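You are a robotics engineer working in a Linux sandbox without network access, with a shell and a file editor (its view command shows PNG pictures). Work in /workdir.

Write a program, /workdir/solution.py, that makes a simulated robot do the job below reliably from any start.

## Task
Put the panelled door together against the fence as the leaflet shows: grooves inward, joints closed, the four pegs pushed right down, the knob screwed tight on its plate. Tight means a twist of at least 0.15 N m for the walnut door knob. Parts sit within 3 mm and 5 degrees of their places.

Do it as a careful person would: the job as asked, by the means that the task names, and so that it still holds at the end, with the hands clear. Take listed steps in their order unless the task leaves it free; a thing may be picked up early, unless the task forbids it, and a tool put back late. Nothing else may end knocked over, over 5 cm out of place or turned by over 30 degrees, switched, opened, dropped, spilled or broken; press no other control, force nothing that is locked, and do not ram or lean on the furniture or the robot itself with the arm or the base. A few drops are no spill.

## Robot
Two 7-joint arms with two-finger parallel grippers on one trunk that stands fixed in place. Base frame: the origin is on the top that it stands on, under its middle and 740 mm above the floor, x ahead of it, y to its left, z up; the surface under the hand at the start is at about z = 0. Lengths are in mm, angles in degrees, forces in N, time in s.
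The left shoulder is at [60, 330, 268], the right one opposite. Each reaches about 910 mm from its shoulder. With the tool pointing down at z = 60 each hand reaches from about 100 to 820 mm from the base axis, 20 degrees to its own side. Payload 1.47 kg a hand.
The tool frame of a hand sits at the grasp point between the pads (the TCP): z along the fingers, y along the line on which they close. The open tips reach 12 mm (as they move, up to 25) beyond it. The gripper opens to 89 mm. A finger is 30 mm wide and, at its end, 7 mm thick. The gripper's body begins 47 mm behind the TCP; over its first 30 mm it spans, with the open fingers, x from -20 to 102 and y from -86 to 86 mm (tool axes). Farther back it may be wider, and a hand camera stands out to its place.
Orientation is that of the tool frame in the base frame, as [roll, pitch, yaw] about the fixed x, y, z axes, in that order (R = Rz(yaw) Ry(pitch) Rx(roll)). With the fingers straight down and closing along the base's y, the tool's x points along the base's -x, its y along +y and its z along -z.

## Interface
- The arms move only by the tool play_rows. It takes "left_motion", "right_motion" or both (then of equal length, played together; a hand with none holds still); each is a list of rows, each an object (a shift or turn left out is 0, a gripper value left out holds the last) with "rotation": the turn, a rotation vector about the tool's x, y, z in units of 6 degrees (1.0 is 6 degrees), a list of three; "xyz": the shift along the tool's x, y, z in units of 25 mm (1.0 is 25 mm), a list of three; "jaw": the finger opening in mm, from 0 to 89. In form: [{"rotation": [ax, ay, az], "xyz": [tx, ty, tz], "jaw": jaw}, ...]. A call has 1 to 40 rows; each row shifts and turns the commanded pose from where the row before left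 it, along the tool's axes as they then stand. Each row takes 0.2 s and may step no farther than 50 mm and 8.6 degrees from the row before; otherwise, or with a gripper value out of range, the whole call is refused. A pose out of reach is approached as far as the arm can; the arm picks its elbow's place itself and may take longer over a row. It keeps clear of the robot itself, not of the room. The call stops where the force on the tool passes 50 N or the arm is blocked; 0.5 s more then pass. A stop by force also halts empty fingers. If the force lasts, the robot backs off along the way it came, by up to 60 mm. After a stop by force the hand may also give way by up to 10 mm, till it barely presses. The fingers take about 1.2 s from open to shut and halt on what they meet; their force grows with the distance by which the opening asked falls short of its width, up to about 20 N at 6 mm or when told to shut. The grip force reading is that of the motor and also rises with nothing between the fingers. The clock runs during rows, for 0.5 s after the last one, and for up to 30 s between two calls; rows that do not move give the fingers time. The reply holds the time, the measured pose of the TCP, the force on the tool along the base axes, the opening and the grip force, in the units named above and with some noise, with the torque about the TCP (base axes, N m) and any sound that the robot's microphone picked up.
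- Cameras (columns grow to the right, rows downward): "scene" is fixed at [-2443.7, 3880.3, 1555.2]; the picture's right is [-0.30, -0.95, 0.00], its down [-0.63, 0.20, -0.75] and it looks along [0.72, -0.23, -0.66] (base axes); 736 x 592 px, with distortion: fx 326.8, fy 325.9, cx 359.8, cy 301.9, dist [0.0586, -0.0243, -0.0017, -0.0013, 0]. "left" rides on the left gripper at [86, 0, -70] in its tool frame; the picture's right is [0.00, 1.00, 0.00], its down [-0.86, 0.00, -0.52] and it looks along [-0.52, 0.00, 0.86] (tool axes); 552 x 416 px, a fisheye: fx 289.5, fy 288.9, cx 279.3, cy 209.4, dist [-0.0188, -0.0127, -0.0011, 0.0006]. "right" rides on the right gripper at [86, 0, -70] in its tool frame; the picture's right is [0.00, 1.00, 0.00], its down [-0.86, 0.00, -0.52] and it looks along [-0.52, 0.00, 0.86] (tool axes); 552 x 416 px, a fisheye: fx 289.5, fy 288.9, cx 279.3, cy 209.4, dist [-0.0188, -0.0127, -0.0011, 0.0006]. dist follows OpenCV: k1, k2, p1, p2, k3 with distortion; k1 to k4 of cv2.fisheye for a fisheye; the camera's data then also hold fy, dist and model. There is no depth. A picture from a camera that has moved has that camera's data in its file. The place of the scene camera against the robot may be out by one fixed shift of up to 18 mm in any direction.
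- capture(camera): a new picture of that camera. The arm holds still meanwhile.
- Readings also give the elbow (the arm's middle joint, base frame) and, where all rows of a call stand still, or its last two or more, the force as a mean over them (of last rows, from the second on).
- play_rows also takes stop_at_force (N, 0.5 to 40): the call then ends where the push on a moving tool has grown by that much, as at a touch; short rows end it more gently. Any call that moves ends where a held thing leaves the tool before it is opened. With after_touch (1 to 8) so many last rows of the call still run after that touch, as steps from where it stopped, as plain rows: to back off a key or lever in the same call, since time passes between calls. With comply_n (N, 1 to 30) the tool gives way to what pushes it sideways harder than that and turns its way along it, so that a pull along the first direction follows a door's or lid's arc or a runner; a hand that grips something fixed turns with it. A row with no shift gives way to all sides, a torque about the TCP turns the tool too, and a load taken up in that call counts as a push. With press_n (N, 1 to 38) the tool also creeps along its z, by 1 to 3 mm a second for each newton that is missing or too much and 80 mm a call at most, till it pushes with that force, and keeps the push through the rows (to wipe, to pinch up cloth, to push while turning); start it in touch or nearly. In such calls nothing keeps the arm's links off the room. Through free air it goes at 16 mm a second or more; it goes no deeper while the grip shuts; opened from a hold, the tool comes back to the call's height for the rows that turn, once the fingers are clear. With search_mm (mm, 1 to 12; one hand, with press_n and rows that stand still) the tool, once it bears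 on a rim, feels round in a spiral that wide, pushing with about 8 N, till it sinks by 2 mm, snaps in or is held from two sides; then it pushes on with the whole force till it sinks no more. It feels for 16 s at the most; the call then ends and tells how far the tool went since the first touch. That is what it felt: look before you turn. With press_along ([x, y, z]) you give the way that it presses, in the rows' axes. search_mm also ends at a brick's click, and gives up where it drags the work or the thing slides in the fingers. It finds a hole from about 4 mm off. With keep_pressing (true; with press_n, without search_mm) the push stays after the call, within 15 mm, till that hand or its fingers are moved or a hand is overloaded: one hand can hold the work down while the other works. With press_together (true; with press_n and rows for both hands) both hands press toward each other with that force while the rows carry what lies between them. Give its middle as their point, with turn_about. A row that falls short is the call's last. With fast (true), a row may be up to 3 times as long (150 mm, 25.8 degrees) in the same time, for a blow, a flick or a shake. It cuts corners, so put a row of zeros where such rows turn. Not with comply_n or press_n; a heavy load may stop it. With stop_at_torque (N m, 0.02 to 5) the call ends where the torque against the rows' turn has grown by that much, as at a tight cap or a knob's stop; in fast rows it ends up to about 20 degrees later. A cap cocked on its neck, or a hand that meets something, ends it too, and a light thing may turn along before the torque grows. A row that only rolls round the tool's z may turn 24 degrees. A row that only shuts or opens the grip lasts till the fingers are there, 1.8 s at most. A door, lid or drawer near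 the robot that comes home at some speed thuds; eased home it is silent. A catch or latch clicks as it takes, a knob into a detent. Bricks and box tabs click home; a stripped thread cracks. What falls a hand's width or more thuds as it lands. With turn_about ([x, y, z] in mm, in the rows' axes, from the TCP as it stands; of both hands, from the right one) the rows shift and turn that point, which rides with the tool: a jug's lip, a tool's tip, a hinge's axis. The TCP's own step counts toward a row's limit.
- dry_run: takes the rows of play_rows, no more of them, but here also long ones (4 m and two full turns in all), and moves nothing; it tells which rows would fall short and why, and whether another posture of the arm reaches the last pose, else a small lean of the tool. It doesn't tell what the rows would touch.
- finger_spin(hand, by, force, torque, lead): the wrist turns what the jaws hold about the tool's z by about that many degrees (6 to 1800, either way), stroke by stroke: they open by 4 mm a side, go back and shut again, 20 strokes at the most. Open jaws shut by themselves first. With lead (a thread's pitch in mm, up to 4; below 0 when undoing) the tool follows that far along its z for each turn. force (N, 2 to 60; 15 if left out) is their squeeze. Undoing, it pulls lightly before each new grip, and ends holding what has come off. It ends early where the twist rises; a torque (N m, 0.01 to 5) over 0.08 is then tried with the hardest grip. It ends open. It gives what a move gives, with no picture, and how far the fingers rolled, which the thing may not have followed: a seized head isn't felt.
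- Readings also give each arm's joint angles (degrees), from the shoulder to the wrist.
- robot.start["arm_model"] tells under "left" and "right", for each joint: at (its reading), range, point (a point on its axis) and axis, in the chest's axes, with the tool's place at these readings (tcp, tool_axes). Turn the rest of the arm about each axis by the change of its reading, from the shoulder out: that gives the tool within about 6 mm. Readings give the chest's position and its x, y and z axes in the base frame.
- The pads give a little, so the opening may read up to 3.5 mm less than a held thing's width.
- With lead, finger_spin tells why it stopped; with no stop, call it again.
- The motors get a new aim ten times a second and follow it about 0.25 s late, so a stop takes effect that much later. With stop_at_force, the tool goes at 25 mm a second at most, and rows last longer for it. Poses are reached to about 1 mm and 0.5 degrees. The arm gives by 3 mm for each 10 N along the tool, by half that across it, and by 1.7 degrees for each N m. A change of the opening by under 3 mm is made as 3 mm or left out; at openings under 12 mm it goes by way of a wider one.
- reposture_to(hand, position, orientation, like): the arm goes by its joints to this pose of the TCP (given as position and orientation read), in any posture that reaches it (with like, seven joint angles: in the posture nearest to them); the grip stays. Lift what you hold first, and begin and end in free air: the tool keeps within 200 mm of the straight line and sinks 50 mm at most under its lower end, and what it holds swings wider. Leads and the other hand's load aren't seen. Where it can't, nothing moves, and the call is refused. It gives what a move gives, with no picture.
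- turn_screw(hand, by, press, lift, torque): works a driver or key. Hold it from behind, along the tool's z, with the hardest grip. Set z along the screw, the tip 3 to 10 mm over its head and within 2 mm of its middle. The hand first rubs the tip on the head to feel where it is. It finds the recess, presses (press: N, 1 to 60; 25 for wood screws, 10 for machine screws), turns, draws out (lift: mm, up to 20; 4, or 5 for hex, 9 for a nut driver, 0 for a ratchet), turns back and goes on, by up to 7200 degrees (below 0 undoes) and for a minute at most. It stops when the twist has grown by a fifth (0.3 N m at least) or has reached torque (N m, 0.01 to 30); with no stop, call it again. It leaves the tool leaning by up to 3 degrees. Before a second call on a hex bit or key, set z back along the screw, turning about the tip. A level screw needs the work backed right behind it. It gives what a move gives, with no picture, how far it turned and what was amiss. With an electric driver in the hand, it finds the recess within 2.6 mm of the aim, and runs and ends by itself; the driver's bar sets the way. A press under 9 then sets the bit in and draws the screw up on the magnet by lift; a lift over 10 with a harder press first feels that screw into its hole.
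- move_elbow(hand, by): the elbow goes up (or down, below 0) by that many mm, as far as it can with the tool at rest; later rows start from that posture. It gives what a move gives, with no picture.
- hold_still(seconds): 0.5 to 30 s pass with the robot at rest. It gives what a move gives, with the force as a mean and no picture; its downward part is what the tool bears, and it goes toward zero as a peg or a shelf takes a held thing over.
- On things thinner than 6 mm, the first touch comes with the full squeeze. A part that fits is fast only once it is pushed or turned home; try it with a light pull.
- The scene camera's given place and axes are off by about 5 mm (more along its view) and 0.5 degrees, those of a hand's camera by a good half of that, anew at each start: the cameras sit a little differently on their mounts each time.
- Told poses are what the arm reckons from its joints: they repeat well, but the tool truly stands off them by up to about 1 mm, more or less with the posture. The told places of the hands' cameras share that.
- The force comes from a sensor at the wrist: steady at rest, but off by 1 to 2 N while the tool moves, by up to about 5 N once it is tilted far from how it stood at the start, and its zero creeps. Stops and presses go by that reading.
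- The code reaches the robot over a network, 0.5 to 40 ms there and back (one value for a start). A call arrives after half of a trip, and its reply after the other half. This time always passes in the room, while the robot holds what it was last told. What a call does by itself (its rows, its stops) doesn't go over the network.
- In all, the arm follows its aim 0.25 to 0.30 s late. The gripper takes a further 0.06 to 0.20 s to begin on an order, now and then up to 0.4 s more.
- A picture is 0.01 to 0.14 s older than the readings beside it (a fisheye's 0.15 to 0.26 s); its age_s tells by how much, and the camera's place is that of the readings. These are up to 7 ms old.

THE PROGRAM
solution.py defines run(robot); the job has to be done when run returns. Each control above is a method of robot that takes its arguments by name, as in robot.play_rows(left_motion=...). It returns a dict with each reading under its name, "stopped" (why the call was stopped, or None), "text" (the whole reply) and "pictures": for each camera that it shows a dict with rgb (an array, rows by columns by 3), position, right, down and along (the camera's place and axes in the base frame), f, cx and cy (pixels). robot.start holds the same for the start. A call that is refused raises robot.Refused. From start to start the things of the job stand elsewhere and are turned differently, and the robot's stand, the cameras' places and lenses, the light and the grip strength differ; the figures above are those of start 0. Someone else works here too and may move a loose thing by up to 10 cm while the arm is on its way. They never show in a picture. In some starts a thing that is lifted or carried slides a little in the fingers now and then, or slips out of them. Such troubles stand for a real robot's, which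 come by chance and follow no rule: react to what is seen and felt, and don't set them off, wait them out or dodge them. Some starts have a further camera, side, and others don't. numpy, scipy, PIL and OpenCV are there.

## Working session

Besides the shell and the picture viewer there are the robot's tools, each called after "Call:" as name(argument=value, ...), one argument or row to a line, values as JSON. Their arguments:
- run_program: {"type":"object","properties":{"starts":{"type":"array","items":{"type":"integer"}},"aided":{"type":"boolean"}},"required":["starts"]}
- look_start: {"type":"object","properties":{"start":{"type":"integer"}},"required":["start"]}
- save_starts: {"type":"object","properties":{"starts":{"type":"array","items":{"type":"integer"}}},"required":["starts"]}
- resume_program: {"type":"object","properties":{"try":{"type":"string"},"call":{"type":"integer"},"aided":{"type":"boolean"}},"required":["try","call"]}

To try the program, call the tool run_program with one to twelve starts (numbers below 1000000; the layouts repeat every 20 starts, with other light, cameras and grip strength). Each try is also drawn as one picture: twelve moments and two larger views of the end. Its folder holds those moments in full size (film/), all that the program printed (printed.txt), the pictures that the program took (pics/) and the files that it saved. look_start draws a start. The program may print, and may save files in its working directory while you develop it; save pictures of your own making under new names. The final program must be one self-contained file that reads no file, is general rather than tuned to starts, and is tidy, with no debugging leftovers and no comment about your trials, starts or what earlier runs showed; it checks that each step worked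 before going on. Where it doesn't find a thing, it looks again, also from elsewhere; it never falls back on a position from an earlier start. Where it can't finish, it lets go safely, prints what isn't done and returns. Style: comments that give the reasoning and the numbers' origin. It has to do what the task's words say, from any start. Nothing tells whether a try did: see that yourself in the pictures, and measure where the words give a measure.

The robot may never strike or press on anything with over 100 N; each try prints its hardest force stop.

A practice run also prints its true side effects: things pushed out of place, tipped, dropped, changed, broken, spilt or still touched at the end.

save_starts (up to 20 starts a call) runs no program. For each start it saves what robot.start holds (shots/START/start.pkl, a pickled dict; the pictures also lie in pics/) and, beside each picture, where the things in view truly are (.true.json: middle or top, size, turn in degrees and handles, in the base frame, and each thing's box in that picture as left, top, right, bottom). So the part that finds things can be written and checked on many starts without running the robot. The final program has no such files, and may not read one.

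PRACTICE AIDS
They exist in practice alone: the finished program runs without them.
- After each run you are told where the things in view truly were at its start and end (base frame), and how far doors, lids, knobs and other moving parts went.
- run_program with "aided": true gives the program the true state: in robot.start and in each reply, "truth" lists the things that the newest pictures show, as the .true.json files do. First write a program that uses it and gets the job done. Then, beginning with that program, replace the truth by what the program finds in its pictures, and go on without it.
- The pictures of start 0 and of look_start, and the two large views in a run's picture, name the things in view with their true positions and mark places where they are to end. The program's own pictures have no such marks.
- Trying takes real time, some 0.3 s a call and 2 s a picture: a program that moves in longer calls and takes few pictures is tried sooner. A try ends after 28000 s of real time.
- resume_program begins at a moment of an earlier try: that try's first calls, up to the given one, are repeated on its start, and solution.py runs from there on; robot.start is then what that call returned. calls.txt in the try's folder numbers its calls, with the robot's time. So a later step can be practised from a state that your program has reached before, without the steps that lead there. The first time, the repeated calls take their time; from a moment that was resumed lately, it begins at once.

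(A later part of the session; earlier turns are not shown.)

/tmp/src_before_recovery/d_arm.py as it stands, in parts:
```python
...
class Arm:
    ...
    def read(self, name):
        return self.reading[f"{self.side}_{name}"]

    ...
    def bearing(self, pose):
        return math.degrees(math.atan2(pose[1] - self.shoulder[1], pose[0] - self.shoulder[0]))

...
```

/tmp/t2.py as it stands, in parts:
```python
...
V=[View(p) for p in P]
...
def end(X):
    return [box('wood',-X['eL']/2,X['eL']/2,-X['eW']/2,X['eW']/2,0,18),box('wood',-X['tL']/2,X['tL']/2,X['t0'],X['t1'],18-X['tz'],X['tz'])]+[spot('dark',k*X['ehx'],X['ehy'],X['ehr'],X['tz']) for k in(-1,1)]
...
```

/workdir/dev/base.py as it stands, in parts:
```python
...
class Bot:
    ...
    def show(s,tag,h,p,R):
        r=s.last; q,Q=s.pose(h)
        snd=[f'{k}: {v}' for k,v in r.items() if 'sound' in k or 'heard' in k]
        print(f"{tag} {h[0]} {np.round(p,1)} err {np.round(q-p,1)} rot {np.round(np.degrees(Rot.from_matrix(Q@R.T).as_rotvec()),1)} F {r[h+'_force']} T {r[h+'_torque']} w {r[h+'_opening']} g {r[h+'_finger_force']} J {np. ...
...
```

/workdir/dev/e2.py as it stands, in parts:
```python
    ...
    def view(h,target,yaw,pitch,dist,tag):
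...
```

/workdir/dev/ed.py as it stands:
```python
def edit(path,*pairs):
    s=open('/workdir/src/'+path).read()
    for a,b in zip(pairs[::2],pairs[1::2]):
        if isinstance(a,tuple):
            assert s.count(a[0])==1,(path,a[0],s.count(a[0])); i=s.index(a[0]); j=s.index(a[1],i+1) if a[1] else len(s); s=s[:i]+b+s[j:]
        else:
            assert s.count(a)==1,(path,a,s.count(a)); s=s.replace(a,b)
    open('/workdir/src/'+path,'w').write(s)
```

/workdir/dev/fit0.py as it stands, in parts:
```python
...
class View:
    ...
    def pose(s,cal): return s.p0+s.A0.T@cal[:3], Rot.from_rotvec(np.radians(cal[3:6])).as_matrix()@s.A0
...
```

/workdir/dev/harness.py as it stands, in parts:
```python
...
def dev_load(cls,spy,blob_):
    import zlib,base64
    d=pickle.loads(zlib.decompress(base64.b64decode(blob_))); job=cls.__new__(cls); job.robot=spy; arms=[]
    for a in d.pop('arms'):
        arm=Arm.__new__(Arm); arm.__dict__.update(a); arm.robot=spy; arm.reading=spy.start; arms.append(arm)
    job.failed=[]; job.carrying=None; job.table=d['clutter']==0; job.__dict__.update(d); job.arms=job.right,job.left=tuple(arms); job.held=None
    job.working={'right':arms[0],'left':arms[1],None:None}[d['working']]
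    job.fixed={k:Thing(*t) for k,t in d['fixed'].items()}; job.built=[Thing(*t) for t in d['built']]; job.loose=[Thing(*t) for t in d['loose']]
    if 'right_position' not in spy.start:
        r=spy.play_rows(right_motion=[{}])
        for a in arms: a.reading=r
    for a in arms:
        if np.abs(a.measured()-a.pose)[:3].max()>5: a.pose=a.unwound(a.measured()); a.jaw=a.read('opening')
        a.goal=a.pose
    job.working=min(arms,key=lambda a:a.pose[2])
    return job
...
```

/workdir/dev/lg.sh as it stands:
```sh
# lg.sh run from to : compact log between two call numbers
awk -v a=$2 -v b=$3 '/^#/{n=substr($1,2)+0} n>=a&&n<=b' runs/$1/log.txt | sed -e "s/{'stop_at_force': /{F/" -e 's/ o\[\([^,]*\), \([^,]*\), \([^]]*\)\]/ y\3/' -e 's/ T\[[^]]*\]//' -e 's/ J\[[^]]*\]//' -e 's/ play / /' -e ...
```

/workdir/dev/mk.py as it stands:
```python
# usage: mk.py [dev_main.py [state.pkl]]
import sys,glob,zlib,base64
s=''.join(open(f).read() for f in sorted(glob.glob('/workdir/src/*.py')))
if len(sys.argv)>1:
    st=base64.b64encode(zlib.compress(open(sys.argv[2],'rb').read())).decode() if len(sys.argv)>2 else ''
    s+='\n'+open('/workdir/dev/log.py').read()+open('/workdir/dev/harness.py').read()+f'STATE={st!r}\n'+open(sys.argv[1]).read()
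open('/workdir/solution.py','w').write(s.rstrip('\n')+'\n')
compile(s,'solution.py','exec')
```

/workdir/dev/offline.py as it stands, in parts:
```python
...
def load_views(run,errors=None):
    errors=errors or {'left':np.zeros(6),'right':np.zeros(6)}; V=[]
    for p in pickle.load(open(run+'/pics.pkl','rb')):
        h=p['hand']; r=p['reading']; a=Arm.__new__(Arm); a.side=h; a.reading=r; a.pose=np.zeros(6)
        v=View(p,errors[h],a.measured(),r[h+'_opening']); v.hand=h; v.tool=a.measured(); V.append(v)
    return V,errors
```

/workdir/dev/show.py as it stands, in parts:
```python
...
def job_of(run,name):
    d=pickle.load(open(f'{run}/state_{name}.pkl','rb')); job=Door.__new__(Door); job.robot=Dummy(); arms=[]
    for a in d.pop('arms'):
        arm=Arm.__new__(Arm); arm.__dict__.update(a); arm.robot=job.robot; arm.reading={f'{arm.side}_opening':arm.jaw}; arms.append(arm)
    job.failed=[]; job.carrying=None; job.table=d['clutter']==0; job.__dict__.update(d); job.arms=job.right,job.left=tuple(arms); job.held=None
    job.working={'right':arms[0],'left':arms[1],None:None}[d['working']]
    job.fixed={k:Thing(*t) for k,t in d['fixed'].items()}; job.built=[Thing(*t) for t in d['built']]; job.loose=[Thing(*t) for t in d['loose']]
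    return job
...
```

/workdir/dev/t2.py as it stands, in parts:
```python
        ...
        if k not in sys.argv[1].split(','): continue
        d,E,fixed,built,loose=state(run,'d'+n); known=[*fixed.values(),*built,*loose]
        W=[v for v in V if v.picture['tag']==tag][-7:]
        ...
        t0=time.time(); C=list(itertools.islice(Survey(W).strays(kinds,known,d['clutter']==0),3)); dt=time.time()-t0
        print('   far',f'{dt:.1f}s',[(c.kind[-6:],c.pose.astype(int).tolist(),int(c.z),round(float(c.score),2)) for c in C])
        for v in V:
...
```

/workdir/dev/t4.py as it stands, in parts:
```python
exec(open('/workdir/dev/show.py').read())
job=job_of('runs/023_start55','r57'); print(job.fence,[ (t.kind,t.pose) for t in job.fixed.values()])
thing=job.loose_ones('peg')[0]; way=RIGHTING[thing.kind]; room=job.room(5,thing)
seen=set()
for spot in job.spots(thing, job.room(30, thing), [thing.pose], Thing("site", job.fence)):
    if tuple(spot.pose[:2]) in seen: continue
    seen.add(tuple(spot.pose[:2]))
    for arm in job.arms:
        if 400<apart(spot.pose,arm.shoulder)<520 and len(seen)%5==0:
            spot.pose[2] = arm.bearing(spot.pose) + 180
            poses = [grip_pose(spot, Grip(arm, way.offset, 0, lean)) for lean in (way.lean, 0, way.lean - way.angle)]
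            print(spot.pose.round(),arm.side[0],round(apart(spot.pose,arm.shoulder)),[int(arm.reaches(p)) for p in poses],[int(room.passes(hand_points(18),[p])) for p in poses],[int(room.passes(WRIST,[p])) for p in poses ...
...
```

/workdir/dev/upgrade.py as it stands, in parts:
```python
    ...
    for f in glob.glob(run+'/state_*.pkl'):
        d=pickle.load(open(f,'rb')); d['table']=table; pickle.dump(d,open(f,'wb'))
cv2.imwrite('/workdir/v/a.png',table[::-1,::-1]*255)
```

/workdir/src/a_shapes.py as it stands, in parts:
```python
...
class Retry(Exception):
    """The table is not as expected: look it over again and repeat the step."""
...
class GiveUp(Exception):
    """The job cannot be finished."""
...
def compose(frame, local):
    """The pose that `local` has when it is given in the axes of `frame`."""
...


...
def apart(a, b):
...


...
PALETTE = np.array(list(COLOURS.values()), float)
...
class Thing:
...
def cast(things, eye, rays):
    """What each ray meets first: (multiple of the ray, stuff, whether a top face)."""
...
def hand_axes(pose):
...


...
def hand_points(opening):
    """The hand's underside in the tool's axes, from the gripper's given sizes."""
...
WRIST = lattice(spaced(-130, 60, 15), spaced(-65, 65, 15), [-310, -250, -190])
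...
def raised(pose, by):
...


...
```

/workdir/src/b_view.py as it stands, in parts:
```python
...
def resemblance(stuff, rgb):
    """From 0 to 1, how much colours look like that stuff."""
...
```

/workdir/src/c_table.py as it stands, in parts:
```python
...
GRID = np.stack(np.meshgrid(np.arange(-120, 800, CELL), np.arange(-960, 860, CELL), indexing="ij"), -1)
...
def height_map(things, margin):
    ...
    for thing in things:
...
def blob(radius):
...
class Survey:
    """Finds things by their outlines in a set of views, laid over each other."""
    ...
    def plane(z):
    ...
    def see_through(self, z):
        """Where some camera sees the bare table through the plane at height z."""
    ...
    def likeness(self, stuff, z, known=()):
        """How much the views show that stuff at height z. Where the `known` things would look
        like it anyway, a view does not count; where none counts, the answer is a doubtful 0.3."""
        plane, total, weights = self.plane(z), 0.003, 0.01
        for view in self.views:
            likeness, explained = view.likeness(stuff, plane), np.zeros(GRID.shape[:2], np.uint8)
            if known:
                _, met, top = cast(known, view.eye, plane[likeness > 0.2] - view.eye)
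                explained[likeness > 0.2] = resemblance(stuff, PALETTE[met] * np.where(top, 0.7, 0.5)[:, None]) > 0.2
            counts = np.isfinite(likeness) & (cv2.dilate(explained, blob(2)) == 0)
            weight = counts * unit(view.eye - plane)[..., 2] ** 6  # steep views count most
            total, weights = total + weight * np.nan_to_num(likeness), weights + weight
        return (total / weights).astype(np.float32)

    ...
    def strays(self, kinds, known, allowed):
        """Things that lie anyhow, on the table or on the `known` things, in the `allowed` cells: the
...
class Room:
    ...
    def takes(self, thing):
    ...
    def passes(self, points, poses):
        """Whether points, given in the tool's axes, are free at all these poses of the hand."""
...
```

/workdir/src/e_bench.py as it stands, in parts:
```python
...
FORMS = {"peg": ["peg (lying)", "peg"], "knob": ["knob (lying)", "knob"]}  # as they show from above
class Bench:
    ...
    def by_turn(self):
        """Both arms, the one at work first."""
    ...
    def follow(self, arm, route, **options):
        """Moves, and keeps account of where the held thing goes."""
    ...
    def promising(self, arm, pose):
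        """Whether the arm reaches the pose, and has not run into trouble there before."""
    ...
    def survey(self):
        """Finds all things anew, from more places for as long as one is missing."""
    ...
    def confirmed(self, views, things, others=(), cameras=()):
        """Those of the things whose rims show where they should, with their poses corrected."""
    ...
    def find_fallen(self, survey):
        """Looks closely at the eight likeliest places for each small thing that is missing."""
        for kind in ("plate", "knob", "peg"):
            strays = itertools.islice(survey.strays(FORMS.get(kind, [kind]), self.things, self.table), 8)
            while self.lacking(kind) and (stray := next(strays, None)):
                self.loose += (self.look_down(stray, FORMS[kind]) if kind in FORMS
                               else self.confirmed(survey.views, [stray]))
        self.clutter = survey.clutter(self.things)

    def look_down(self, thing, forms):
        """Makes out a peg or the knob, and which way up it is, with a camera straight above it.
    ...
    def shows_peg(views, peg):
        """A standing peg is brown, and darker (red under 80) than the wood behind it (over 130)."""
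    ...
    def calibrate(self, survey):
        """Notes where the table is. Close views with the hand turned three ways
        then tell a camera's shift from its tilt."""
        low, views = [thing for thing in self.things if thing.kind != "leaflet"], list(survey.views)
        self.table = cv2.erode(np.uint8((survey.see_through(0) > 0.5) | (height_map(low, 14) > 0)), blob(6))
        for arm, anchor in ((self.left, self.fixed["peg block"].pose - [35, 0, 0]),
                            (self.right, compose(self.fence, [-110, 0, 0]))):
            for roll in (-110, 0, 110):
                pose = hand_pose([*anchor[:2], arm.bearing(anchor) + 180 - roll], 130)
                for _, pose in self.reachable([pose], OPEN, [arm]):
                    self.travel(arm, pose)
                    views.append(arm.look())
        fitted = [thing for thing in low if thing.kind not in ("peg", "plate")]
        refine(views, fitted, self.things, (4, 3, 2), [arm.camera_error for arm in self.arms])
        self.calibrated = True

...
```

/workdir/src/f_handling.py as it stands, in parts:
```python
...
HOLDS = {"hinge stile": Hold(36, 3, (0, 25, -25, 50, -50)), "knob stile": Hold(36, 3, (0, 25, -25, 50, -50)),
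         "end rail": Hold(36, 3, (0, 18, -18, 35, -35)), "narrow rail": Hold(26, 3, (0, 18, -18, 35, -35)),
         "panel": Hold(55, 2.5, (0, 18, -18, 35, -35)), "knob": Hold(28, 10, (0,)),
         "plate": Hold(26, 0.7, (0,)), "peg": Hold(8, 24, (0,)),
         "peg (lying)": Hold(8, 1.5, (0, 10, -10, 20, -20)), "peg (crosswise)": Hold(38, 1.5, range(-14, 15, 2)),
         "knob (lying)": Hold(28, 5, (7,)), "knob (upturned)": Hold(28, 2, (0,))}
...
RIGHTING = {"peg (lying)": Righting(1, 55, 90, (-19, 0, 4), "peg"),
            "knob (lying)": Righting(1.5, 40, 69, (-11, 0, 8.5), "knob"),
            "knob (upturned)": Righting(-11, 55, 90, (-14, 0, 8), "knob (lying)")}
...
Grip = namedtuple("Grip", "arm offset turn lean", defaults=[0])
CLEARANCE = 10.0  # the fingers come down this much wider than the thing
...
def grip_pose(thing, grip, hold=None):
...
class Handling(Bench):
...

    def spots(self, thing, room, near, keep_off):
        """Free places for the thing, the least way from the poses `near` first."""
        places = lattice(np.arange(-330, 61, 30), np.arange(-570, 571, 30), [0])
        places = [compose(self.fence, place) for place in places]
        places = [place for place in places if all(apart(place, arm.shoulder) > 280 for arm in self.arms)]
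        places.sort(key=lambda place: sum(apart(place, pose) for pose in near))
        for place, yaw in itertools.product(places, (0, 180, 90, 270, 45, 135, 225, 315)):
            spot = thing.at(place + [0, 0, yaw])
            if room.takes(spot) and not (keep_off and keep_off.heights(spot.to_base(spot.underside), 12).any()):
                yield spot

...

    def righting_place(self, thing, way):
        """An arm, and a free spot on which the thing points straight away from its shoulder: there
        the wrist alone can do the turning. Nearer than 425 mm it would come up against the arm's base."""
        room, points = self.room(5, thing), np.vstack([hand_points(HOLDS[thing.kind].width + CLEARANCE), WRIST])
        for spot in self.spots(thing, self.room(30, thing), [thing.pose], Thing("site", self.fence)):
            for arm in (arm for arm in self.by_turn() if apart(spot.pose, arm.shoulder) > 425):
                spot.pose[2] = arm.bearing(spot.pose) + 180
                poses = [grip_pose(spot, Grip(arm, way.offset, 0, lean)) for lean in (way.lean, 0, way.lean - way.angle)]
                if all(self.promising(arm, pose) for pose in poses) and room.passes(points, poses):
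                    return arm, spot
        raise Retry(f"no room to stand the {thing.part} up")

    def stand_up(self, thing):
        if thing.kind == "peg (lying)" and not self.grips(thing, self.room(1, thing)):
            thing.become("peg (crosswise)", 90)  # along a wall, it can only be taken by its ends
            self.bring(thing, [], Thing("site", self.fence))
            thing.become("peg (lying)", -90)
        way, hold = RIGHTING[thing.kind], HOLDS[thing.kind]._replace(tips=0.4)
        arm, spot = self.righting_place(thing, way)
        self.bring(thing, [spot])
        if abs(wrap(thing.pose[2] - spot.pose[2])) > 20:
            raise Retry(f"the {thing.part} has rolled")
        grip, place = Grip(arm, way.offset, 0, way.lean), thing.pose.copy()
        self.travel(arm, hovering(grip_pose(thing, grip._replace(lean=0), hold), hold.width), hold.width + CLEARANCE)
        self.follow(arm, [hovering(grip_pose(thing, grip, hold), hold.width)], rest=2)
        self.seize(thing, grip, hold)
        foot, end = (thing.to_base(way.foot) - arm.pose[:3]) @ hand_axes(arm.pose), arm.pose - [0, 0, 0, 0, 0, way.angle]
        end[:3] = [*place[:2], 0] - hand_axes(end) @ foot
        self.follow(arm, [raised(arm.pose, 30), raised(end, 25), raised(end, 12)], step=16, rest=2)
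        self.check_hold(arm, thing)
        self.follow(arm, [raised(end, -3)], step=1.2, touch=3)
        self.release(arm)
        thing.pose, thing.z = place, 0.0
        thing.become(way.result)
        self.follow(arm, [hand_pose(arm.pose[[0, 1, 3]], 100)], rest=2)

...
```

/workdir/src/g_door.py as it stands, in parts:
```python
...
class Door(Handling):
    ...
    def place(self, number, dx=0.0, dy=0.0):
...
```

View /workdir/v/a.png

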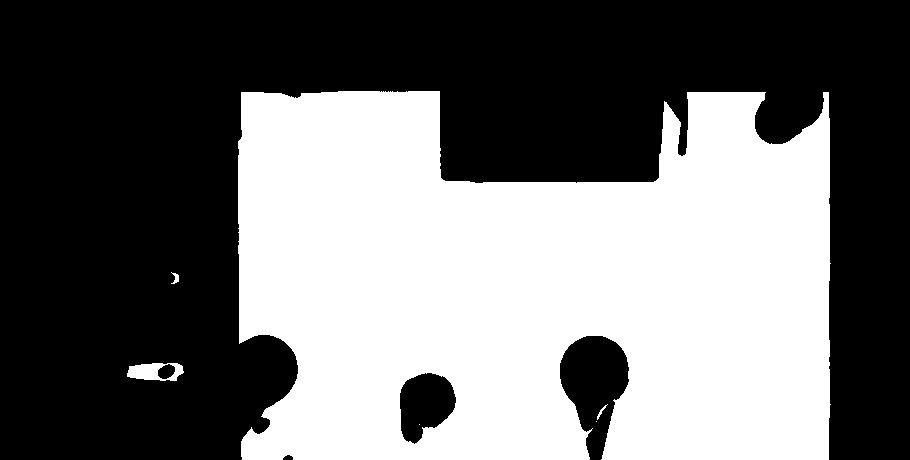

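```bash
cd /workdir && W=170 bash dev/lg.sh 023_start55 14 58 x | grep -v "cap \|^> seize" | cut -c1-170; sed -i "s/job.loose_ones('peg')\[0\]/[t for t in job.loose if 'lying' in t.kind][0]/" dev/t4.py; python3 dev/t4.py
```

```text
#14 move r {'by': 60} t968.7 p[320.5,-199.5,320.3] y-80.0 F[0.1,0.0,0.0] w88.3 g0.0 
#16 r t971.3 p[387.9,-417.5,429.9] y-14.9 F[0.0,0.0,0.1] w88.3 g0.0 
#17 l t973.3 p[390.1,230.1,319.9] y0.1 F[0.6,-0.3,1.1] w88.3 g0.1 
#19 l t977.0 p[419.5,281.7,320.4] y-109.9 F[0.4,-0.4,1.0] w88.3 g0.1 
> identify ..
> find_fallen ..
> look_down knob[322. -18. 0.]z18 ..
#21 l t984.1 p[364.5,56.0,149.9] y-120.0 F[0.5,-0.1,0.9] w88.3 g0.0 
< knob (upturned)[322. -18. 0.]z18
> look_down peg (lying)[306. -90. 45.]z18 ..
#23 l t989.3 p[348.8,-15.1,149.8] y-120.0 F[0.6,-0.1,1.2] w88.3 g0.0 
< peg (lying)[304. -92. 40.]z18
> look_down peg (lying)[372. -38. 45.]z18 ..
#25 l t992.5 p[415.3,36.3,149.7] y-120.0 F[0.5,-0.3,1.1] w88.3 g0.1 
< peg (lying)[370. -40. 45.]z18
> look_down peg (lying)[338. 18. 45.]z18 ..
#27 l t995.6 p[381.1,92.6,149.9] y-120.0 F[0.3,-0.3,1.0] w88.3 g0.0 
< peg (lying)[338. 18. 45.]z18
> look_down peg (lying)[ 468. -192. 85.] ..
#29 l t999.3 p[467.8,-106.3,149.9] y-90.3 F[0.6,-0.5,1.1] w88.3 g0.1 
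< peg[ 468. -182. 0.]
 built 9 plate[291.8 -61.8 -0. ]z18 knob (upturned)[322. -18. 0.]z18 peg (lying)[304. -92. 40.]z18 peg (lying)[370. -40. 45.]z18 peg (lying)[338. 18. 45.]z18 peg[ 468. -1
> peg hinge stile[422.6 -61.2 89.8] (-113.0,4.0)
> stand_up peg (lying)[304. -92. 40.]z18
> bring peg (lying)[304. -92. 40.]z18 ..
> take peg (lying)[304. -92. 40.]z18 G(left,-20.0,180)
#31 l t1006.1 p[288.2,-104.8,75.1] y39.9 F[0.5,-0.1,1.2] w17.5 g0.2 
> look_down peg (lying)[304. -92. 40.]z18 ..
#32 l t1008.2 p[229.2,-134.6,150.4] y30.1 F[0.6,-0.2,1.0] w17.5 g0.1 
< peg (lying)[306. -92. 40.]z18
< peg (lying)[306. -92. 40.]z18
#34 l t1011.4 p[290.6,-105.5,75.3] y39.8 F[0.2,-0.4,1.0] w17.5 g0.1 
#35 l {F8.0} t1013.5 p[291.1,-105.3,44.1] y39.8 F[0.6,-0.3,1.2] w17.5 g0.1 
#36 l t1014.7 p[291.1,-105.3,44.1] y39.8 F[0.5,-0.2,1.3] w7.9 g24.9 
#37 l t1015.6 p[290.4,-105.3,76.7] y39.8 F[0.3,-0.6,1.0] w7.9 g25.2 
> lay peg (lying)[305.9 -92.4 39.9]z50 G(left,-20.0,180) peg (lying)[290.1 120.6 242.9]
#38 l t1022.6 p[299.3,138.7,58.5] y-116.9 F[0.5,-0.4,1.2] w7.9 g24.6 
#39 l {F10.0} t1024.6 p[299.7,138.5,26.3] y-117.0 F[0.5,-0.4,1.2] w7.9 g24.9 
#40 l t1025.7 p[299.7,138.5,26.3] y-117.0 F[0.6,-0.4,1.1] w19.9 g0.1 
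#41 l t1027.0 p[298.9,138.4,75.5] y-117.0 F[0.5,-0.2,1.1] w19.9 g0.0 
> look_down peg (lying)[ 290.4 120.7 -117. ] ..
#42 l t1029.1 p[333.4,195.5,149.7] y-120.1 F[0.3,0.0,0.9] w19.7 g0.1 
#43 move l {'by': 60} t1030.4 p[333.3,195.4,149.5] y-120.1 F[0.3,-0.3,0.9] w19.7 g0.0 
< peg (lying)[294. 122. 65.]
< peg (lying)[ 294. 122. -115.]
#45 l t1036.2 p[388.2,241.6,319.7] y-15.0 F[0.4,-0.1,0.8] w19.9 g0.1 
#46 l t1038.2 p[388.1,418.1,430.3] y15.2 F[0.5,-0.4,1.0] w19.9 g0.1 
#47 r t1040.1 p[388.9,-242.2,319.4] y14.8 F[0.2,-0.1,0.1] w88.3 g0.0 
#48 r t1043.3 p[325.2,0.8,75.1] y48.2 F[0.0,-0.2,0.0] w18.0 g0.1 
#49 r t1044.9 p[294.6,121.7,75.1] y65.0 F[0.1,-0.1,0.0] w18.0 g0.0 
#50 r t1047.2 p[284.4,102.1,75.3] y65.2 F[-0.2,-0.2,-0.6] w18.0 g0.1 
#51 r {F8.0} t1050.0 p[284.7,103.1,27.4] y65.2 F[-0.1,0.1,0.6] w18.0 g0.0 
#52 r t1051.1 p[284.1,103.3,27.4] y65.1 F[-1.6,0.3,2.0] w7.7 g25.0 
#53 r t1055.3 p[303.3,143.7,51.4] y64.8 F[0.3,-0.2,0.6] w7.7 g24.8 
#54 r {F3.0} t1058.6 p[303.6,142.9,39.9] y64.8 F[0.3,-0.1,1.4] w7.7 g25.2 stopped in row 13 (right hand): the force on the tool changed by as much as was asked; the comma
#55 r t1059.5 p[303.6,142.8,39.8] y64.8 F[0.3,-0.1,0.7] w18.7 g0.1 
#56 r t1060.9 p[303.5,142.8,74.7] y64.8 F[0.1,-0.1,0.6] w18.7 g0.2 
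#57 r t1062.8 p[304.0,142.7,100.1] y65.0 F[0.0,0.1,-0.1] w18.7 g0.1 
> stand_up peg (lying)[370. -40. 45.]z18
RETRY no room to stand the peg up build>step>peg>upright_ones>stand_up>righting_place
> let_go
=== state r57 after call 57
> survey
#58 r t1065.7 p[378.5,-199.7,99.0] y20.6 F[-0.1,0.0,-0.1] w18.7 g0.1 
[440.35 -59.22   0.07] [('fence', array([440.35, -59.22,   0.07])), ('leaflet', array([596., -58.,  -1.])), ('peg block', array([430.61, 314.62,  -0.17])), ('plate stand', array([ 376.24, -458.28,   -0.06]))]
[440. 181. 159.] l 408 [1, 1, 1] [1, 0, 0] [0, 1, 0]
[470. 181. 160.] l 436 [1, 1, 1] [1, 0, 0] [1, 1, 0]
[ 471. -299.  184.] r 412 [1, 1, 1] [1, 0, 0] [0, 1, 0]
[470. 241. 168.] l 420 [1, 1, 1] [1, 1, 1] [1, 1, 0]
[ 471. -419.  168.] r 420 [1, 1, 1] [1, 1, 1] [1, 1, 0]
[ 471. -449.  164.] r 428 [1, 1, 1] [1, 1, 0] [1, 1, 0]
[ 471. -479.  160.] r 437 [1, 1, 1] [1, 0, 0] [1, 1, 0]
[ 381. -569.  143.] r 400 [1, 1, 1] [1, 0, 0] [0, 0, 0]
[ 441. -569.  148.] r 450 [1, 1, 1] [1, 0, 0] [1, 0, 0]
[ 501. -569.  152.] r 502 [1, 1, 1] [1, 0, 0] [1, 0, 0]
[ 501. -599.  149.] r 517 [1, 1, 1] [1, 0, 0] [1, 0, 0]
```

```bash
cd /workdir && python3 - <<'E'
import sys; sys.path.insert(0,'dev')
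from ed import edit
edit('c_table.py',('            if known:\n','            counts = '),'''            if known:
                alike = cv2.dilate(np.uint8(likeness > 0.2), blob(2)) > 0
                _, met, top = cast(known, view.eye, plane[alike] - view.eye)
                explained[alike] = resemblance(stuff, PALETTE[met] * np.where(top, 0.7, 0.5)[:, None]) > 0.2
''')
edit('e_bench.py','''                self.loose += (self.look_down(stray, FORMS[kind]) if kind in FORMS
                               else self.confirmed(survey.views, [stray]))
''','''                found = self.look_down(stray, FORMS[kind]) if kind in FORMS else self.confirmed(survey.views, [stray])
                self.loose += [thing for thing in found if thing.kind != "peg" or self.shows_peg(survey.views, thing)]
''')
edit('f_handling.py',('    def righting_place(','    def stand_up('),'''    def righting_places(self, thing, way):
        """An arm, a spot to take the thing from and one to stand it on. Both are in line with the arm, and
        the thing points away from it: then the wrist alone does the turning. Nearer than 425 mm, the
        wrist would come up against the arm's base as it leans back."""
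        wide, room = self.room(30, thing), self.room(5, thing)
        points = np.vstack([hand_points(HOLDS[thing.kind].width + CLEARANCE), WRIST])
        for spot in self.spots(thing, wide, [thing.pose], Thing("site", self.fence), yaws=[0]):
            for arm, nearer in itertools.product(self.by_turn(), (0, 50, 100, 150)):
                spot.pose[2] = arm.bearing(spot.pose) + 180
                stand = thing.at(compose(spot.pose, [nearer, 0, 0]))
                poses = [grip_pose(at, Grip(arm, way.offset, 0, lean))
                         for at, lean in ((spot, 0), (spot, way.lean), (stand, way.lean - way.angle))]
                if (apart(spot.pose, arm.shoulder) > 425 and wide.takes(stand)
                        and all(self.promising(arm, pose) for pose in poses) and room.passes(points, poses)):
                    return arm, spot, stand
        raise Retry(f"no room to stand the {thing.part} up")

''',
'arm, spot = self.righting_place(thing, way)','arm, spot, stand = self.righting_places(thing, way)',
'''        grip, place = Grip(arm, way.offset, 0, way.lean), thing.pose.copy()''','''        grip = Grip(arm, way.offset, 0, way.lean)''',
'''        end[:3] = [*place[:2], 0] - hand_axes(end) @ foot
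        self.follow(arm, [raised(arm.pose, 30), raised(end, 25), raised(end, 12)], step=16, rest=2)''','''        end[:3] = stand.origin - hand_axes(end) @ foot
        self.follow(arm, [raised(arm.pose, 45), raised(end, 30), raised(end, 10)], step=16, rest=2)''',
'thing.pose, thing.z = place, 0.0','thing.pose, thing.z = stand.pose, 0.0',
'def spots(self, thing, room, near, keep_off):','def spots(self, thing, room, near, keep_off, yaws=(0, 180, 90, 270, 45, 135, 225, 315)):',
'itertools.product(places, (0, 180, 90, 270, 45, 135, 225, 315))','itertools.product(places, yaws)')
s=open('dev/t2.py').read()
s=s.replace("d['clutter']==0","d['table']").replace(",round(float(c.score),2)","").replace("d'+n); known","d'+n); built=[t for t in built if t.kind!='peg' or t.z>=0]+[t.at(t.pose+[0,0,90],t.z+30) for t in []]; known")
open('dev/t2.py','w').write(s)
E
cat > dev/t4.py <<'E'
exec(open('/workdir/dev/show.py').read())
job=job_of('runs/023_start55','r57'); V,_=load_views('runs/023_start55',{a.side:a.camera_error for a in job.arms})
known=[*job.fixed.values(),*job.built]+[t for t in job.loose if t.part!='peg']
print([(c.kind,c.pose.astype(int).tolist()) for c in itertools.islice(Survey(V[:7]).strays(FORMS['peg'],known,job.table),10)])
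for kind in RIGHTING:
    t=Thing(kind,[370,-40,0],18); job.loose=[t]; t0=time.time(); a,s,e=job.righting_places(t,RIGHTING[kind]); print(a.side,s.pose,e.pose,time.time()-t0)
E
python3 dev/t4.py; python3 dev/t2.py peg 020_start25 020_start40 | cut -c1-200; python3 dev/mk.py dev/m2.py runs/019_start55/state_9.pkl
```

```text
[('peg (lying)', [306, -90, 45]), ('peg (lying)', [372, -38, 45]), ('peg (lying)', [338, 18, 45]), ('peg (lying)', [-116, 160, 90]), ('peg (lying)', [418, 276, 5]), ('peg', [428, -130, 0]), ('peg', [462, 278, 0])]
right [350.14 120.68 237.23] [350.14 120.68 237.23] 0.13413548469543457
right [350.11 150.68 238.89] [350.11 150.68 238.89] 0.14089465141296387
right [320.07 180.64 243.01] [297.38 136.09 243.01] 0.15158343315124512
020_start25 2:peg [([473.0, 75.0, 4.0], -100.0, 90)]
   far 2.9s [('lying)', [472, 76, 170], 0), ('lying)', [210, -182, 20], 0), ('lying)', [372, -186, 85], 0)]
   close [('lying)', [472, 76, 170], 0)]
020_start25 3:peg [([450.0, 56.0, 19.0], -121.0, 0), ([473.0, 75.0, 4.0], -100.0, 90)]
   far 2.9s [('lying)', [474, 76, 170], 0), ('lying)', [204, -184, 20], 0), ('lying)', [372, -184, 85], 0)]
   close [('lying)', [466, 76, 170], 0), ('peg', [452, 56, 0], 0)]
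020_start25 4:peg [([473.0, 75.0, 4.0], -100.0, 90), ([462.0, -174.0, 4.0], -169.0, 90)]
   far 2.8s [('lying)', [462, -174, 100], 0), ('lying)', [474, 76, 170], 0), ('lying)', [210, -182, 20], 0)]
   close [('lying)', [462, -174, 100], 0)]
020_start40 3:peg [([349.0, 219.0, 19.0], -117.0, 0)]
   far 2.4s [('lying)', [328, 260, 175], 0), ('lying)', [-114, 158, 90], 0), ('lying)', [-114, -38, 90], 0)]
   close [('peg', [350, 218, 0], 0)]
020_start40 4:peg [([368.0, 254.0, 4.0], 86.0, 90)]
   far 2.5s [('lying)', [368, 254, 175], 0), ('lying)', [324, 260, 175], 0), ('lying)', [-114, 154, 90], 0)]
   close [('lying)', [368, 254, 175], 0)]
020_start40 5:peg [([368.0, 254.0, 4.0], 86.0, 90), ([292.0, -10.0, 4.0], -40.0, 90)]
   far 2.5s [('lying)', [368, 254, 175], 0), ('lying)', [292, -10, 50], 0), ('lying)', [316, 260, 5], 0)]
   close [('lying)', [292, -10, 50], 0)]
```

```bash
cd /workdir && sed -i 's/the eight likeliest/the twelve likeliest/; s/self.things, self.table), 8)/self.things, self.table), 12)/' src/e_bench.py && python3 dev/mk.py dev/m2.py runs/019_start55/state_9.pkl
```

```text
(no output)
```

Call:
resume_program(
  try="021_start55",
  call=520,
  aided=true,
)

```text
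start 55: the program ran to its end; ended at 2514 s after 726 calls; force stops 0; side effects: none; picture: runs/024_start55/film.png
truly, at the start (base frame, mm): hinge stile middle [198.0, -29.0, 9.0], turned -2.0 degrees; knob stile middle [242.0, 164.0, 14.0], turned -11.0 degrees; end rail middle [310.0, 289.0, 9.0], turned -33.0 degrees; narrow rail middle [357.0, -170.0, 9.0], turned 146.0 degrees; end rail middle [580.0, 219.0, 9.0], turned -159.0 degrees; narrow rail middle [389.0, -339.0, 9.0], turned -89.0 degrees; maple panel middle [158.0, -155.0, 9.0], turned 76.0 degrees; maple panel middle [200.0, -312.0, 9.0], turned 115.0 degrees; maple panel middle [249.0, -424.0, 9.0], turned -3.0 degrees; walnut peg middle [408.0, 337.0, 23.0], turned -90.0 degrees; walnut peg middle [452.0, 337.0, 23.0], turned -90.0 degrees; walnut peg middle [408.0, 293.0, 23.0], turned -90.0 degrees; walnut peg middle [452.0, 293.0, 23.0], turned -90.0 degrees; brass knob plate middle [375.0, -460.0, 12.0], turned -90.0 degrees; walnut door knob middle [297.0, -331.0, 14.0], turned 38.0 degrees; door leaflet middle [595.0, -58.0, 133.0], turned -90.0 degrees
truly, at the end (base frame, mm): hinge stile middle [422.0, -60.0, 9.0], turned 90.0 degrees; knob stile middle [278.0, -60.0, 14.0], turned -90.0 degrees; end rail middle [350.0, 53.0, 9.0], turned -180.0 degrees; narrow rail middle [350.0, -24.0, 9.0], turned -180.0 degrees; end rail middle [350.0, -173.0, 9.0], turned 0.0 degrees; narrow rail middle [350.0, -96.0, 9.0], turned 0.0 degrees; maple panel middle [350.0, 12.0, 9.0], turned -180.0 degrees; maple panel middle [350.0, -131.0, 9.0], turned 180.0 degrees; maple panel middle [351.0, -60.0, 9.0], turned 0.0 degrees; walnut peg middle [418.0, 53.0, 19.0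], turned -105.0 degrees; walnut peg middle [418.0, -173.0, 19.0], turned -165.0 degrees; walnut peg middle [282.0, 54.0, 19.0], turned 135.0 degrees; walnut peg middle [282.0, -172.0, 19.0], turned -74.0 degrees; brass knob plate middle [276.0, -60.0, 20.0], turned -92.0 degrees; walnut door knob middle [275.0, -60.0, 36.0], turned 27.0 degrees; door leaflet middle [595.0, -58.0, 133.0], turned -90.0 degrees
Looking again: the move was stopped: the arm falls short.
  at call 36 step 9
Looking again: no clear way for the hand.
  at call 170 step 9
Looking again: the move was stopped: the arm falls short.
  at call 201 step 9
Looking again: the move was stopped: the arm falls short.
  at call 233 step 9
Looking again: the move was stopped: the arm falls short.
  at call 266 step 9
Looking again: no clear way for the hand.
  at call 303 step 9
Looking again: the move was stopped: the arm falls short.
  at call 336 step 9
Looking again: the peg is not where it was.
  at call 384 step 10
Looking again: the move was stopped: the arm falls short.
  at call 415 step 10
Looking again: the move was stopped: the arm falls short.
  at call 495 step 10
Looking again: the peg (lying) is not where it was.
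  at call 529 step 10
The door is together.
real 1956
```

```bash
cd /workdir; for n in 36 201 233 415 495; do grep -B3 "after call $n\$" runs/024_start55/log.txt | grep RETRY | cut -c1-120; W=190 bash dev/lg.sh 024_start55 $((n-2)) $n | grep -v "cap \|^RETRY\|^===\|^> survey\|^> let_go"; grep "^#$n " runs/024_start55/log.txt | grep -o 'J\[[^]]*\]'; done; grep RETRY runs/024_start55/log.txt | grep -v falls | cut -c1-150
```

```text
RETRY the move was stopped: the arm falls short build><lambda>>survey>find_fallen>look_down>travel>follow
#34 r t1011.2 p[230.7,-106.8,150.1] y14.9 F[0.1,0.2,-0.1] w88.3 g0.0 e[-39,-396,540] 
#35 r t1017.4 p[63.0,34.1,150.8] y149.9 F[0.0,0.0,0.0] w88.3 g0.1 e[49,-351,564] 
#36 r t1018.9 p[40.5,51.4,150.6] y149.9 F[0.1,0.1,0.0] w88.3 g0.1 e[49,-332,566] 
J[82, -10, 10, 142, 2, 48, -59]
RETRY the move was stopped: the arm falls short build><lambda>>survey>find_fallen>look_down>travel>follow
#199 r t1363.6 p[330.8,15.4,300.2] y20.1 F[0.1,-0.1,0.2] w88.8 g0.1 e[63,-317,564] 
#200 r t1366.6 p[79.0,102.8,299.8] y25.6 F[0.1,0.0,0.1] w88.8 g0.0 e[42,-322,565] 
#201 r t1369.6 p[-78.9,94.9,300.3] y28.4 F[-0.1,-0.1,-0.2] w88.8 g0.2 e[104,-289,559] 
J[174, -13, -59, 111, -11, 75, 89]
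RETRY the move was stopped: the arm falls short build><lambda>>survey>find_fallen>look_down>travel>follow
#231 r t1428.4 p[262.3,-31.6,149.8] y59.8 F[0.4,-0.1,0.1] w88.8 g0.2 e[32,-341,564] 
#232 r t1430.3 p[44.2,55.7,149.8] y100.5 F[0.2,-0.3,0.4] w88.8 g0.0 e[30,-327,564] 
#233 r t1432.9 p[-24.7,74.1,150.0] y112.0 F[-0.1,-0.1,0.3] w88.8 g0.0 e[103,-291,560] 
J[167, -10, -64, 135, -13, 49, 0]
RETRY the move was stopped: the arm falls short build><lambda>>survey>find_fallen>look_down>travel>follow
#413 l t1772.7 p[382.2,96.9,150.0] y-156.1 F[1.3,0.3,0.6] w88.8 g0.1 e[78,330,564] 
#414 l t1775.0 p[164.6,-18.0,149.0] y156.0 F[0.8,0.3,0.4] w88.8 g0.0 e[54,351,565] 
#415 l t1776.4 p[52.7,19.7,149.2] y138.9 F[0.9,0.1,0.4] w88.8 g0.0 e[44,409,555] 
J[83, -25, 8, 155, 4, 50, -133]
RETRY the move was stopped: the arm falls short build>step>peg>upright_ones>stand_up>bring>fetch>take>travel>follow
#493 move l {'by': 60} t1938.1 p[-12.0,72.7,95.3] y-71.0 F[1.5,0.0,0.0] w18.0 g0.1 e[30,433,546] 
#494 l t1938.8 p[-12.0,72.6,95.4] y-71.0 F[1.4,0.0,0.1] w18.0 g0.0 e[30,433,546] 
#495 move l {'by': 60} t1939.9 p[-12.0,72.6,95.3] y-71.0 F[1.2,-0.2,-0.1] w18.0 g0.0 e[74,420,550] 
J[101, -28, 4, 167, 3, 40, 32]
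RETRY no clear way for the hand build>step>peg>upright_ones>stand_up>bring>fetch>take>travel
RETRY no clear way for the hand build>step>peg>upright_ones>stand_up>bring>fetch>take>travel
RETRY the peg is not where it was build>step>peg>hold_over>fetch>take>measure
RETRY the peg (lying) is not where it was build>step>peg>upright_ones>stand_up>bring>fetch>take>measure
```

```bash
cd /workdir && grep -E "^> (look_down|stand_up|take|lay|survey)|^<|RETRY|^  built" runs/024_start55/log.txt | uniq | awk '/^> look_down/{printf "%s ", $0; next} {print}' | sed -e 's/  */ /g' -e 's/> look_down//' -e 's/\.\. //' -e 's/ build>.*//' | grep -v "^< " | cut -c1-170 | awk '!/^ (knob|peg).*< (knob|peg)/' | head -70
```

```text
> survey
 peg (lying)[-116. 162. 90.] RETRY the move was stopped: the arm falls short
> survey
 built 9 plate[291.8 -62. -0. ]z18 knob (upturned)[320. -18. 0.]z18 peg (lying)[304. -92. 40.]z18 peg (lying)[370. -40. 45.]z18 peg (lying)[338. 18. 45.]z18 peg (lying)[-
> stand_up peg (lying)[304. -92. 40.]z18
> take peg (lying)[304. -92. 40.]z18 G(left,-20.0,180)
> lay peg (lying)[305.8 -92. 45. ]z50 G(left,-19.7,180) peg (lying)[290.1 120.6 242.9]
> stand_up peg (lying)[370. -40. 45.]z18
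> take peg (lying)[370. -40. 45.]z18 G(right,-20.0,180)
> lay peg (lying)[370. -40.3 45.1]z50 G(right,-19.4,180) peg (lying)[ 500.7 -359.1 90.1]
> take peg (lying)[ 502. -358. 85.] G(right,0.0,0)
> lay peg (lying)[ 500. -360. 85.]z32 G(right,0.0,0) peg (lying)[ 500.7 -359.1 176.2]
> stand_up peg (lying)[338. 18. 45.]z18
> take peg (lying)[338. 18. 45.]z18 G(left,0.0,0)
> lay peg (lying)[337.8 18.2 45. ]z50 G(left,0.1,0) peg (lying)[499.8 390.9 187.9]
> stand_up peg (lying)[-114. 160. 90.]
> take peg (lying)[-114. 160. 90.] G(left,0.0,0)
RETRY no clear way for the hand
> survey
 peg (lying)[ 450. -212. 5.] <
 peg (lying)[-116. 164. 90.] RETRY the move was stopped: the arm falls short
> survey
 peg (lying)[-116. 162. 90.] RETRY the move was stopped: the arm falls short
> survey
 peg (lying)[-116. 162. 90.] RETRY the move was stopped: the arm falls short
> survey
 built 9 plate[291.8 -62.1 0. ]z18 peg[290.1 120.6 242.9] peg[ 400.9 -352.5 176.2] peg[351.2 370.3 187.9] knob (upturned)[322. -18. 0.]z18 peg (lying)[-114. 160. 90.]
> stand_up peg (lying)[-114. 160. 90.]
> take peg (lying)[-114. 160. 90.] G(left,0.0,0)
RETRY no clear way for the hand
> survey
 peg (lying)[-116. 160. 90.] RETRY the move was stopped: the arm falls short
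> survey
 peg (lying)[-116. 162. 90.] <
 built 9 plate[291.9 -62.1 -0. ]z18 peg[290.1 120.6 242.9] peg[ 400.9 -352.5 176.2] peg[351.2 370.3 187.9] knob (upturned)[322. -18. 0.]z18 peg[ 436. -124. 0.]z18
> take peg[290.1 120.6 242.9] G(left,0.0,240)
> take peg[ 436. -124. 0.]z18 G(left,0.0,120)
RETRY the peg is not where it was
> survey
 peg (lying)[-116. 136. 90.] RETRY the move was stopped: the arm falls short
> survey
 peg (lying)[-116. 160. 90.] <
 peg[ 408. -192. 0.]z18 <
 built 10 plate[291.9 -62. 0. ]z18 peg[ 400.9 -352.5 176.2] peg[351.2 370.3 187.9] knob (upturned)[320. -18. 0.]z18
 built 10 plate[291.9 -62.1 -0. ]z18 peg[ 400.9 -352.5 176.2] peg[351.2 370.3 187.9] knob (upturned)[320. -18. 0.]z18 peg (lying)[-114. 166. 90.]
> stand_up peg (lying)[-114. 166. 90.]
> take peg (lying)[-114. 166. 90.] G(left,0.0,0)
RETRY the move was stopped: the arm falls short
> survey
 peg (lying)[-116. 160. 90.] <
 peg (lying)[ 468. -176. 95.] <
 built 10 plate[291.7 -62.2 -0. ]z18 peg[ 400.9 -352.5 176.2] peg[351.2 370.3 187.9] knob (upturned)[322. -18. 0.]z18 peg (lying)[ 438. -122. 45.]z18
> stand_up peg (lying)[ 438. -122. 45.]z18
> take peg (lying)[ 438. -122. 45.]z18 G(left,0.0,0)
 peg (lying)[ 438. -122. 45.]z18 <
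RETRY the peg (lying) is not where it was
> survey
 peg (lying)[-116. 162. 90.] <
 peg (lying)[ 468. -192. 85.] <
 peg (lying)[ 468. -156. 95.] <
 built 10 plate[291.8 -62. -0. ]z18 peg[ 400.9 -352.5 176.2] peg[351.2 370.3 187.9] knob (upturned)[322. -18. 0.]z18 peg (lying)[ 438. -122. 45.]z18
> stand_up peg (lying)[ 438. -122. 45.]z18
> take peg (lying)[ 438. -122. 45.]z18 G(left,0.0,0)
> lay peg (lying)[ 435.8 -123.8 45. ]z49 G(left,0.1,0) peg (lying)[350.1 120.7 237.2]
> take peg[350.1 120.7 237.2] G(right,0.0,0)
> take peg[ 400.9 -352.5 176.2] G(right,0.0,30)
> take peg[351.2 370.3 187.9] G(left,0.0,330)
> take plate[291.8 -62. -0. ]z18 G(left,0.0,150)
> stand_up knob (upturned)[322. -18. 0.]z18
> take knob (upturned)[322. -18. 0.]z18 G(left,0.0,210)
```

```bash
cd /workdir && python3 - <<'E'
import sys; sys.path.insert(0,'dev')
from ed import edit
edit('e_bench.py','''        """Notes where the table is. Close views with the hand turned three ways
        then tell a camera's shift from its tilt."""''','''        """Notes where there is table ahead of the shoulders. Close views with the
        hand turned three ways then tell a camera's shift from its tilt."""''',
'''        self.table = cv2.erode(np.uint8((survey.see_through(0) > 0.5) | (height_map(low, 14) > 0)), blob(6))
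''','''        table = (survey.see_through(0) > 0.5) | (height_map(low, 14) > 0)
        self.table = cv2.erode(np.uint8(table & (GRID[..., 0] > self.right.shoulder[0])), blob(6))
''')
open('dev/m3.py','w').write(open('dev/m2.py').read()+'''
def stop(self): raise GiveUp('dev stop')
Door.step=stop
''')
s=open('dev/harness.py').read()
s=s.replace("    job.working=min(","    job.table=job.table*(GRID[...,0]>66)\n    job.working=min(")
open('dev/harness.py','w').write(s)
E
for r in 25 30 39 40; do tail -1 runs/020_start$r/calls.txt; grep "=== state" runs/020_start$r/log.txt | tr '\n' ' '; echo; done; python3 dev/mk.py dev/m3.py runs/020_start39/state_d0.pkl
```

```text
203 383.9 s play_rows
=== state d0 after call 56 === state d1 after call 83 === state d2 after call 117 === state d3 after call 145 === state d4 after call 174 === state d5 after call 203 
125 246.0 s capture
=== state d0 after call 44 === state d1 after call 73 === state d2 after call 102 
321 591.6 s capture
=== state d0 after call 46 === state d1 after call 78 === state d2 after call 115 === state d3 after call 143 === state d4 after call 172 === state d5 after call 201 === state d6 after call 231 === state d7 after call 265 === state d8 after call 299 
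335 585.1 s capture
=== state d0 after call 56 === state d1 after call 90 === state d2 after call 126 === state d3 after call 164 === state d4 after call 194 === state d5 after call 238 === state d6 after call 276 === state d7 after call 308 
```

Call:
resume_program(
  try="020_start39",
  call=151,
  aided=true,
)

```text
start 39: the program ran to its end; ended at 618 s after 150 calls; force stops 0; side effects: none; picture: runs/025_start39/film.png
truly, at the start (base frame, mm): hinge stile middle [368.0, 61.0, 9.0], turned 5.0 degrees; knob stile middle [353.0, 164.0, 14.0], turned 2.0 degrees; end rail middle [335.0, 241.0, 9.0], turned -15.0 degrees; narrow rail middle [400.0, -116.0, 9.0], turned 38.0 degrees; end rail middle [403.0, 387.0, 9.0], turned 77.0 degrees; narrow rail middle [546.0, -444.0, 9.0], turned 60.0 degrees; maple panel middle [202.0, -248.0, 9.0], turned -104.0 degrees; maple panel middle [318.0, -449.0, 9.0], turned 38.0 degrees; maple panel middle [368.0, -624.0, 9.0], turned -175.0 degrees; walnut peg middle [458.0, 287.0, 23.0], turned -90.0 degrees; walnut peg middle [502.0, 287.0, 23.0], turned -90.0 degrees; walnut peg middle [458.0, 243.0, 23.0], turned -90.0 degrees; walnut peg middle [502.0, 243.0, 23.0], turned -90.0 degrees; brass knob plate middle [425.0, -510.0, 12.0], turned -90.0 degrees; walnut door knob middle [437.0, -418.0, 14.0], turned 75.0 degrees; door leaflet middle [631.0, -149.0, 133.0], turned -94.0 degrees
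truly, at the end (base frame, mm): hinge stile middle [305.0, 113.0, 9.0], turned 4.0 degrees; knob stile middle [358.0, 76.0, 14.0], turned 4.0 degrees; end rail middle [335.0, 242.0, 9.0], turned -13.0 degrees; narrow rail middle [400.0, -116.0, 9.0], turned 38.0 degrees; end rail middle [326.0, 298.0, 20.0], turned 119.0 degrees; narrow rail middle [283.0, -414.0, 20.0], turned 86.0 degrees; maple panel middle [202.0, -248.0, 9.0], turned -104.0 degrees; maple panel middle [318.0, -449.0, 9.0], turned 38.0 degrees; maple panel middle [235.0, -261.0, 22.0], turned -128.0 degrees; walnut peg middle [458.0, 287.0, 23.0], turned -90.0 degrees; walnut peg middle [502.0, 287.0, 23.0], turned -90.0 degrees; walnut peg middle [456.0, 244.0, 23.0], turned -75.0 degrees; walnut peg middle [502.0, 243.0, 23.0], turned -90.0 degrees; brass knob plate middle [425.0, -510.0, 12.0], turned -90.0 degrees; walnut door knob middle [437.0, -418.0, 14.0], turned 75.0 degrees
Looking again: the hinge stile lay askew.
  at call 39 step 0
Looking again: the hinge stile lay askew.
  at call 85 step 0
Looking again: the hinge stile lay askew.
  at call 130 step 0
Stopped: dev stop. Not done: hinge stile, end rail, panel, narrow rail, panel, narrow rail, panel, end rail, knob stile, peg, peg, peg, peg, plate, knob.
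  at call 150 step 0
real 390
```

```bash
cd /workdir && grep -E "^  built|^> sweep" runs/025_start39/log.txt | sed -e 's/  */ /g' -e 's/ peg\[[^]]*\]z4//g' -e 's/ plate.*z10//' | cut -c1-420; for n in 39 85 130; do W=130 bash dev/lg.sh 025_start39 $((n-2)) $((n-1)) x | grep '^#'; done
```

```text
 built 0 knob stile[354.6 162.6 1.5] end rail[336.2 241.2 167.1] narrow rail[ 400.6 -116.6 37.5] panel[ 318.4 -450.4 37.8] knob[ 436.7 -419.8 -1.8] end rail[330. 289.9 126. ] narrow rail[ 277.2 -414.6 81.1] panel[ 203.6 -249.1 75.3] panel[ 233.9 -260.7 50. ]
 built 0 knob stile[354.8 162.7 1.5] end rail[336.3 241.4 167.1] narrow rail[ 401.1 -116.4 37.5] panel[ 318.4 -450.3 37.7] knob[ 436.7 -419.6 -1.8] end rail[329.9 290. 125.9] narrow rail[ 277.2 -414.5 80.7] panel[ 204.2 -249.3 75.5] panel[ 234.1 -261. 50.3] hinge stile[350. 190. 5.]z28
> sweep hinge stile[350. 190. 5.]z28
 built 0 knob stile[354.6 162.9 1.5] end rail[336.2 241.6 167.2] narrow rail[ 400.9 -116. 37.6] panel[ 318.6 -449.8 37.7] knob[ 436.9 -419.4 -1.8] end rail[329.9 296. 119.6] narrow rail[ 277.5 -414.3 81.1] panel[ 203.8 -248.7 75.4] panel[ 234. -260.2 49.8]
 built 0 knob stile[354.8 162.9 1.6] end rail[336.2 241.7 167.2] narrow rail[ 401.3 -116.2 37.6] panel[ 318.7 -450. 37.7] knob[ 436.9 -419.4 -1.8] end rail[329.6 296.2 119.3] narrow rail[ 277.5 -414.3 80.7] panel[ 204.4 -249.1 75.5] panel[ 234.3 -261. 50.3] hinge stile[350. 190. 5.]z28
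> sweep hinge stile[350. 190. 5.]z28
 built 0 end rail[336.4 241.3 166.9] narrow rail[ 401. -115.7 37.6] panel[ 318.8 -449.5 37.7] knob[ 437. -419. -1.8] end rail[329.8 296.2 119.4] narrow rail[ 277.4 -414.1 81. ] panel[ 203.9 -248.3 75.4] panel[ 234. -260. 49.8]
 built 0 end rail[336.5 241.4 166.9] narrow rail[ 401.2 -115.8 37.6] panel[ 318.6 -449.6 37.7] knob[ 436.8 -418.9 -1.8] end rail[329.7 296.4 119.3] narrow rail[ 277.4 -414. 80.6] panel[ 204.3 -248.7 75.5] panel[ 234.2 -260.6 50.3] hinge stile[356. 106. 5.]z28 knob stile[362. 68. 5.]z28
> sweep hinge stile[356. 106. 5.]z28
 built 0 end rail[336.5 240.8 166.9] narrow rail[ 400.9 -116.4 37.5] panel[ 318.6 -450.1 37.7] knob[ 436.9 -419.6 -1.8] end rail[329.8 295.9 119.5] narrow rail[ 277.4 -414.5 80.9] panel[ 203.8 -248.9 75.4] panel[ 234.1 -260.5 49.8] knob stile[359.7 75.6 4.3] hinge stile[306.4 112.8 3.9]
#37 l t382.9 p[345.5,242.4,71.6] y-84.9 F[-0.8,-0.5,-0.1] w60.0 g0.0 
#38 l {F6.0} t385.0 p[345.7,242.1,45.5] y-84.9 F[-0.4,-0.6,0.5] w60.0 g0.4 stopped in row 7 (left hand): the force on the tool cha
#83 r {F6.0} t479.8 p[344.7,243.4,41.0] y95.0 F[-0.7,0.2,0.5] w60.0 g0.1 
#84 r {F10.0} t485.0 p[354.9,133.7,42.4] y95.1 F[-0.7,1.7,2.8] w60.0 g0.9 
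#128 l {F6.0} t577.5 p[521.4,119.6,44.3] y4.9 F[-0.6,-0.5,-0.2] w7.2 g0.1 
#129 l {F10.0} t583.6 p[382.1,107.3,44.9] y4.8 F[-0.6,-0.4,-0.4] w7.2 g0.1 
```

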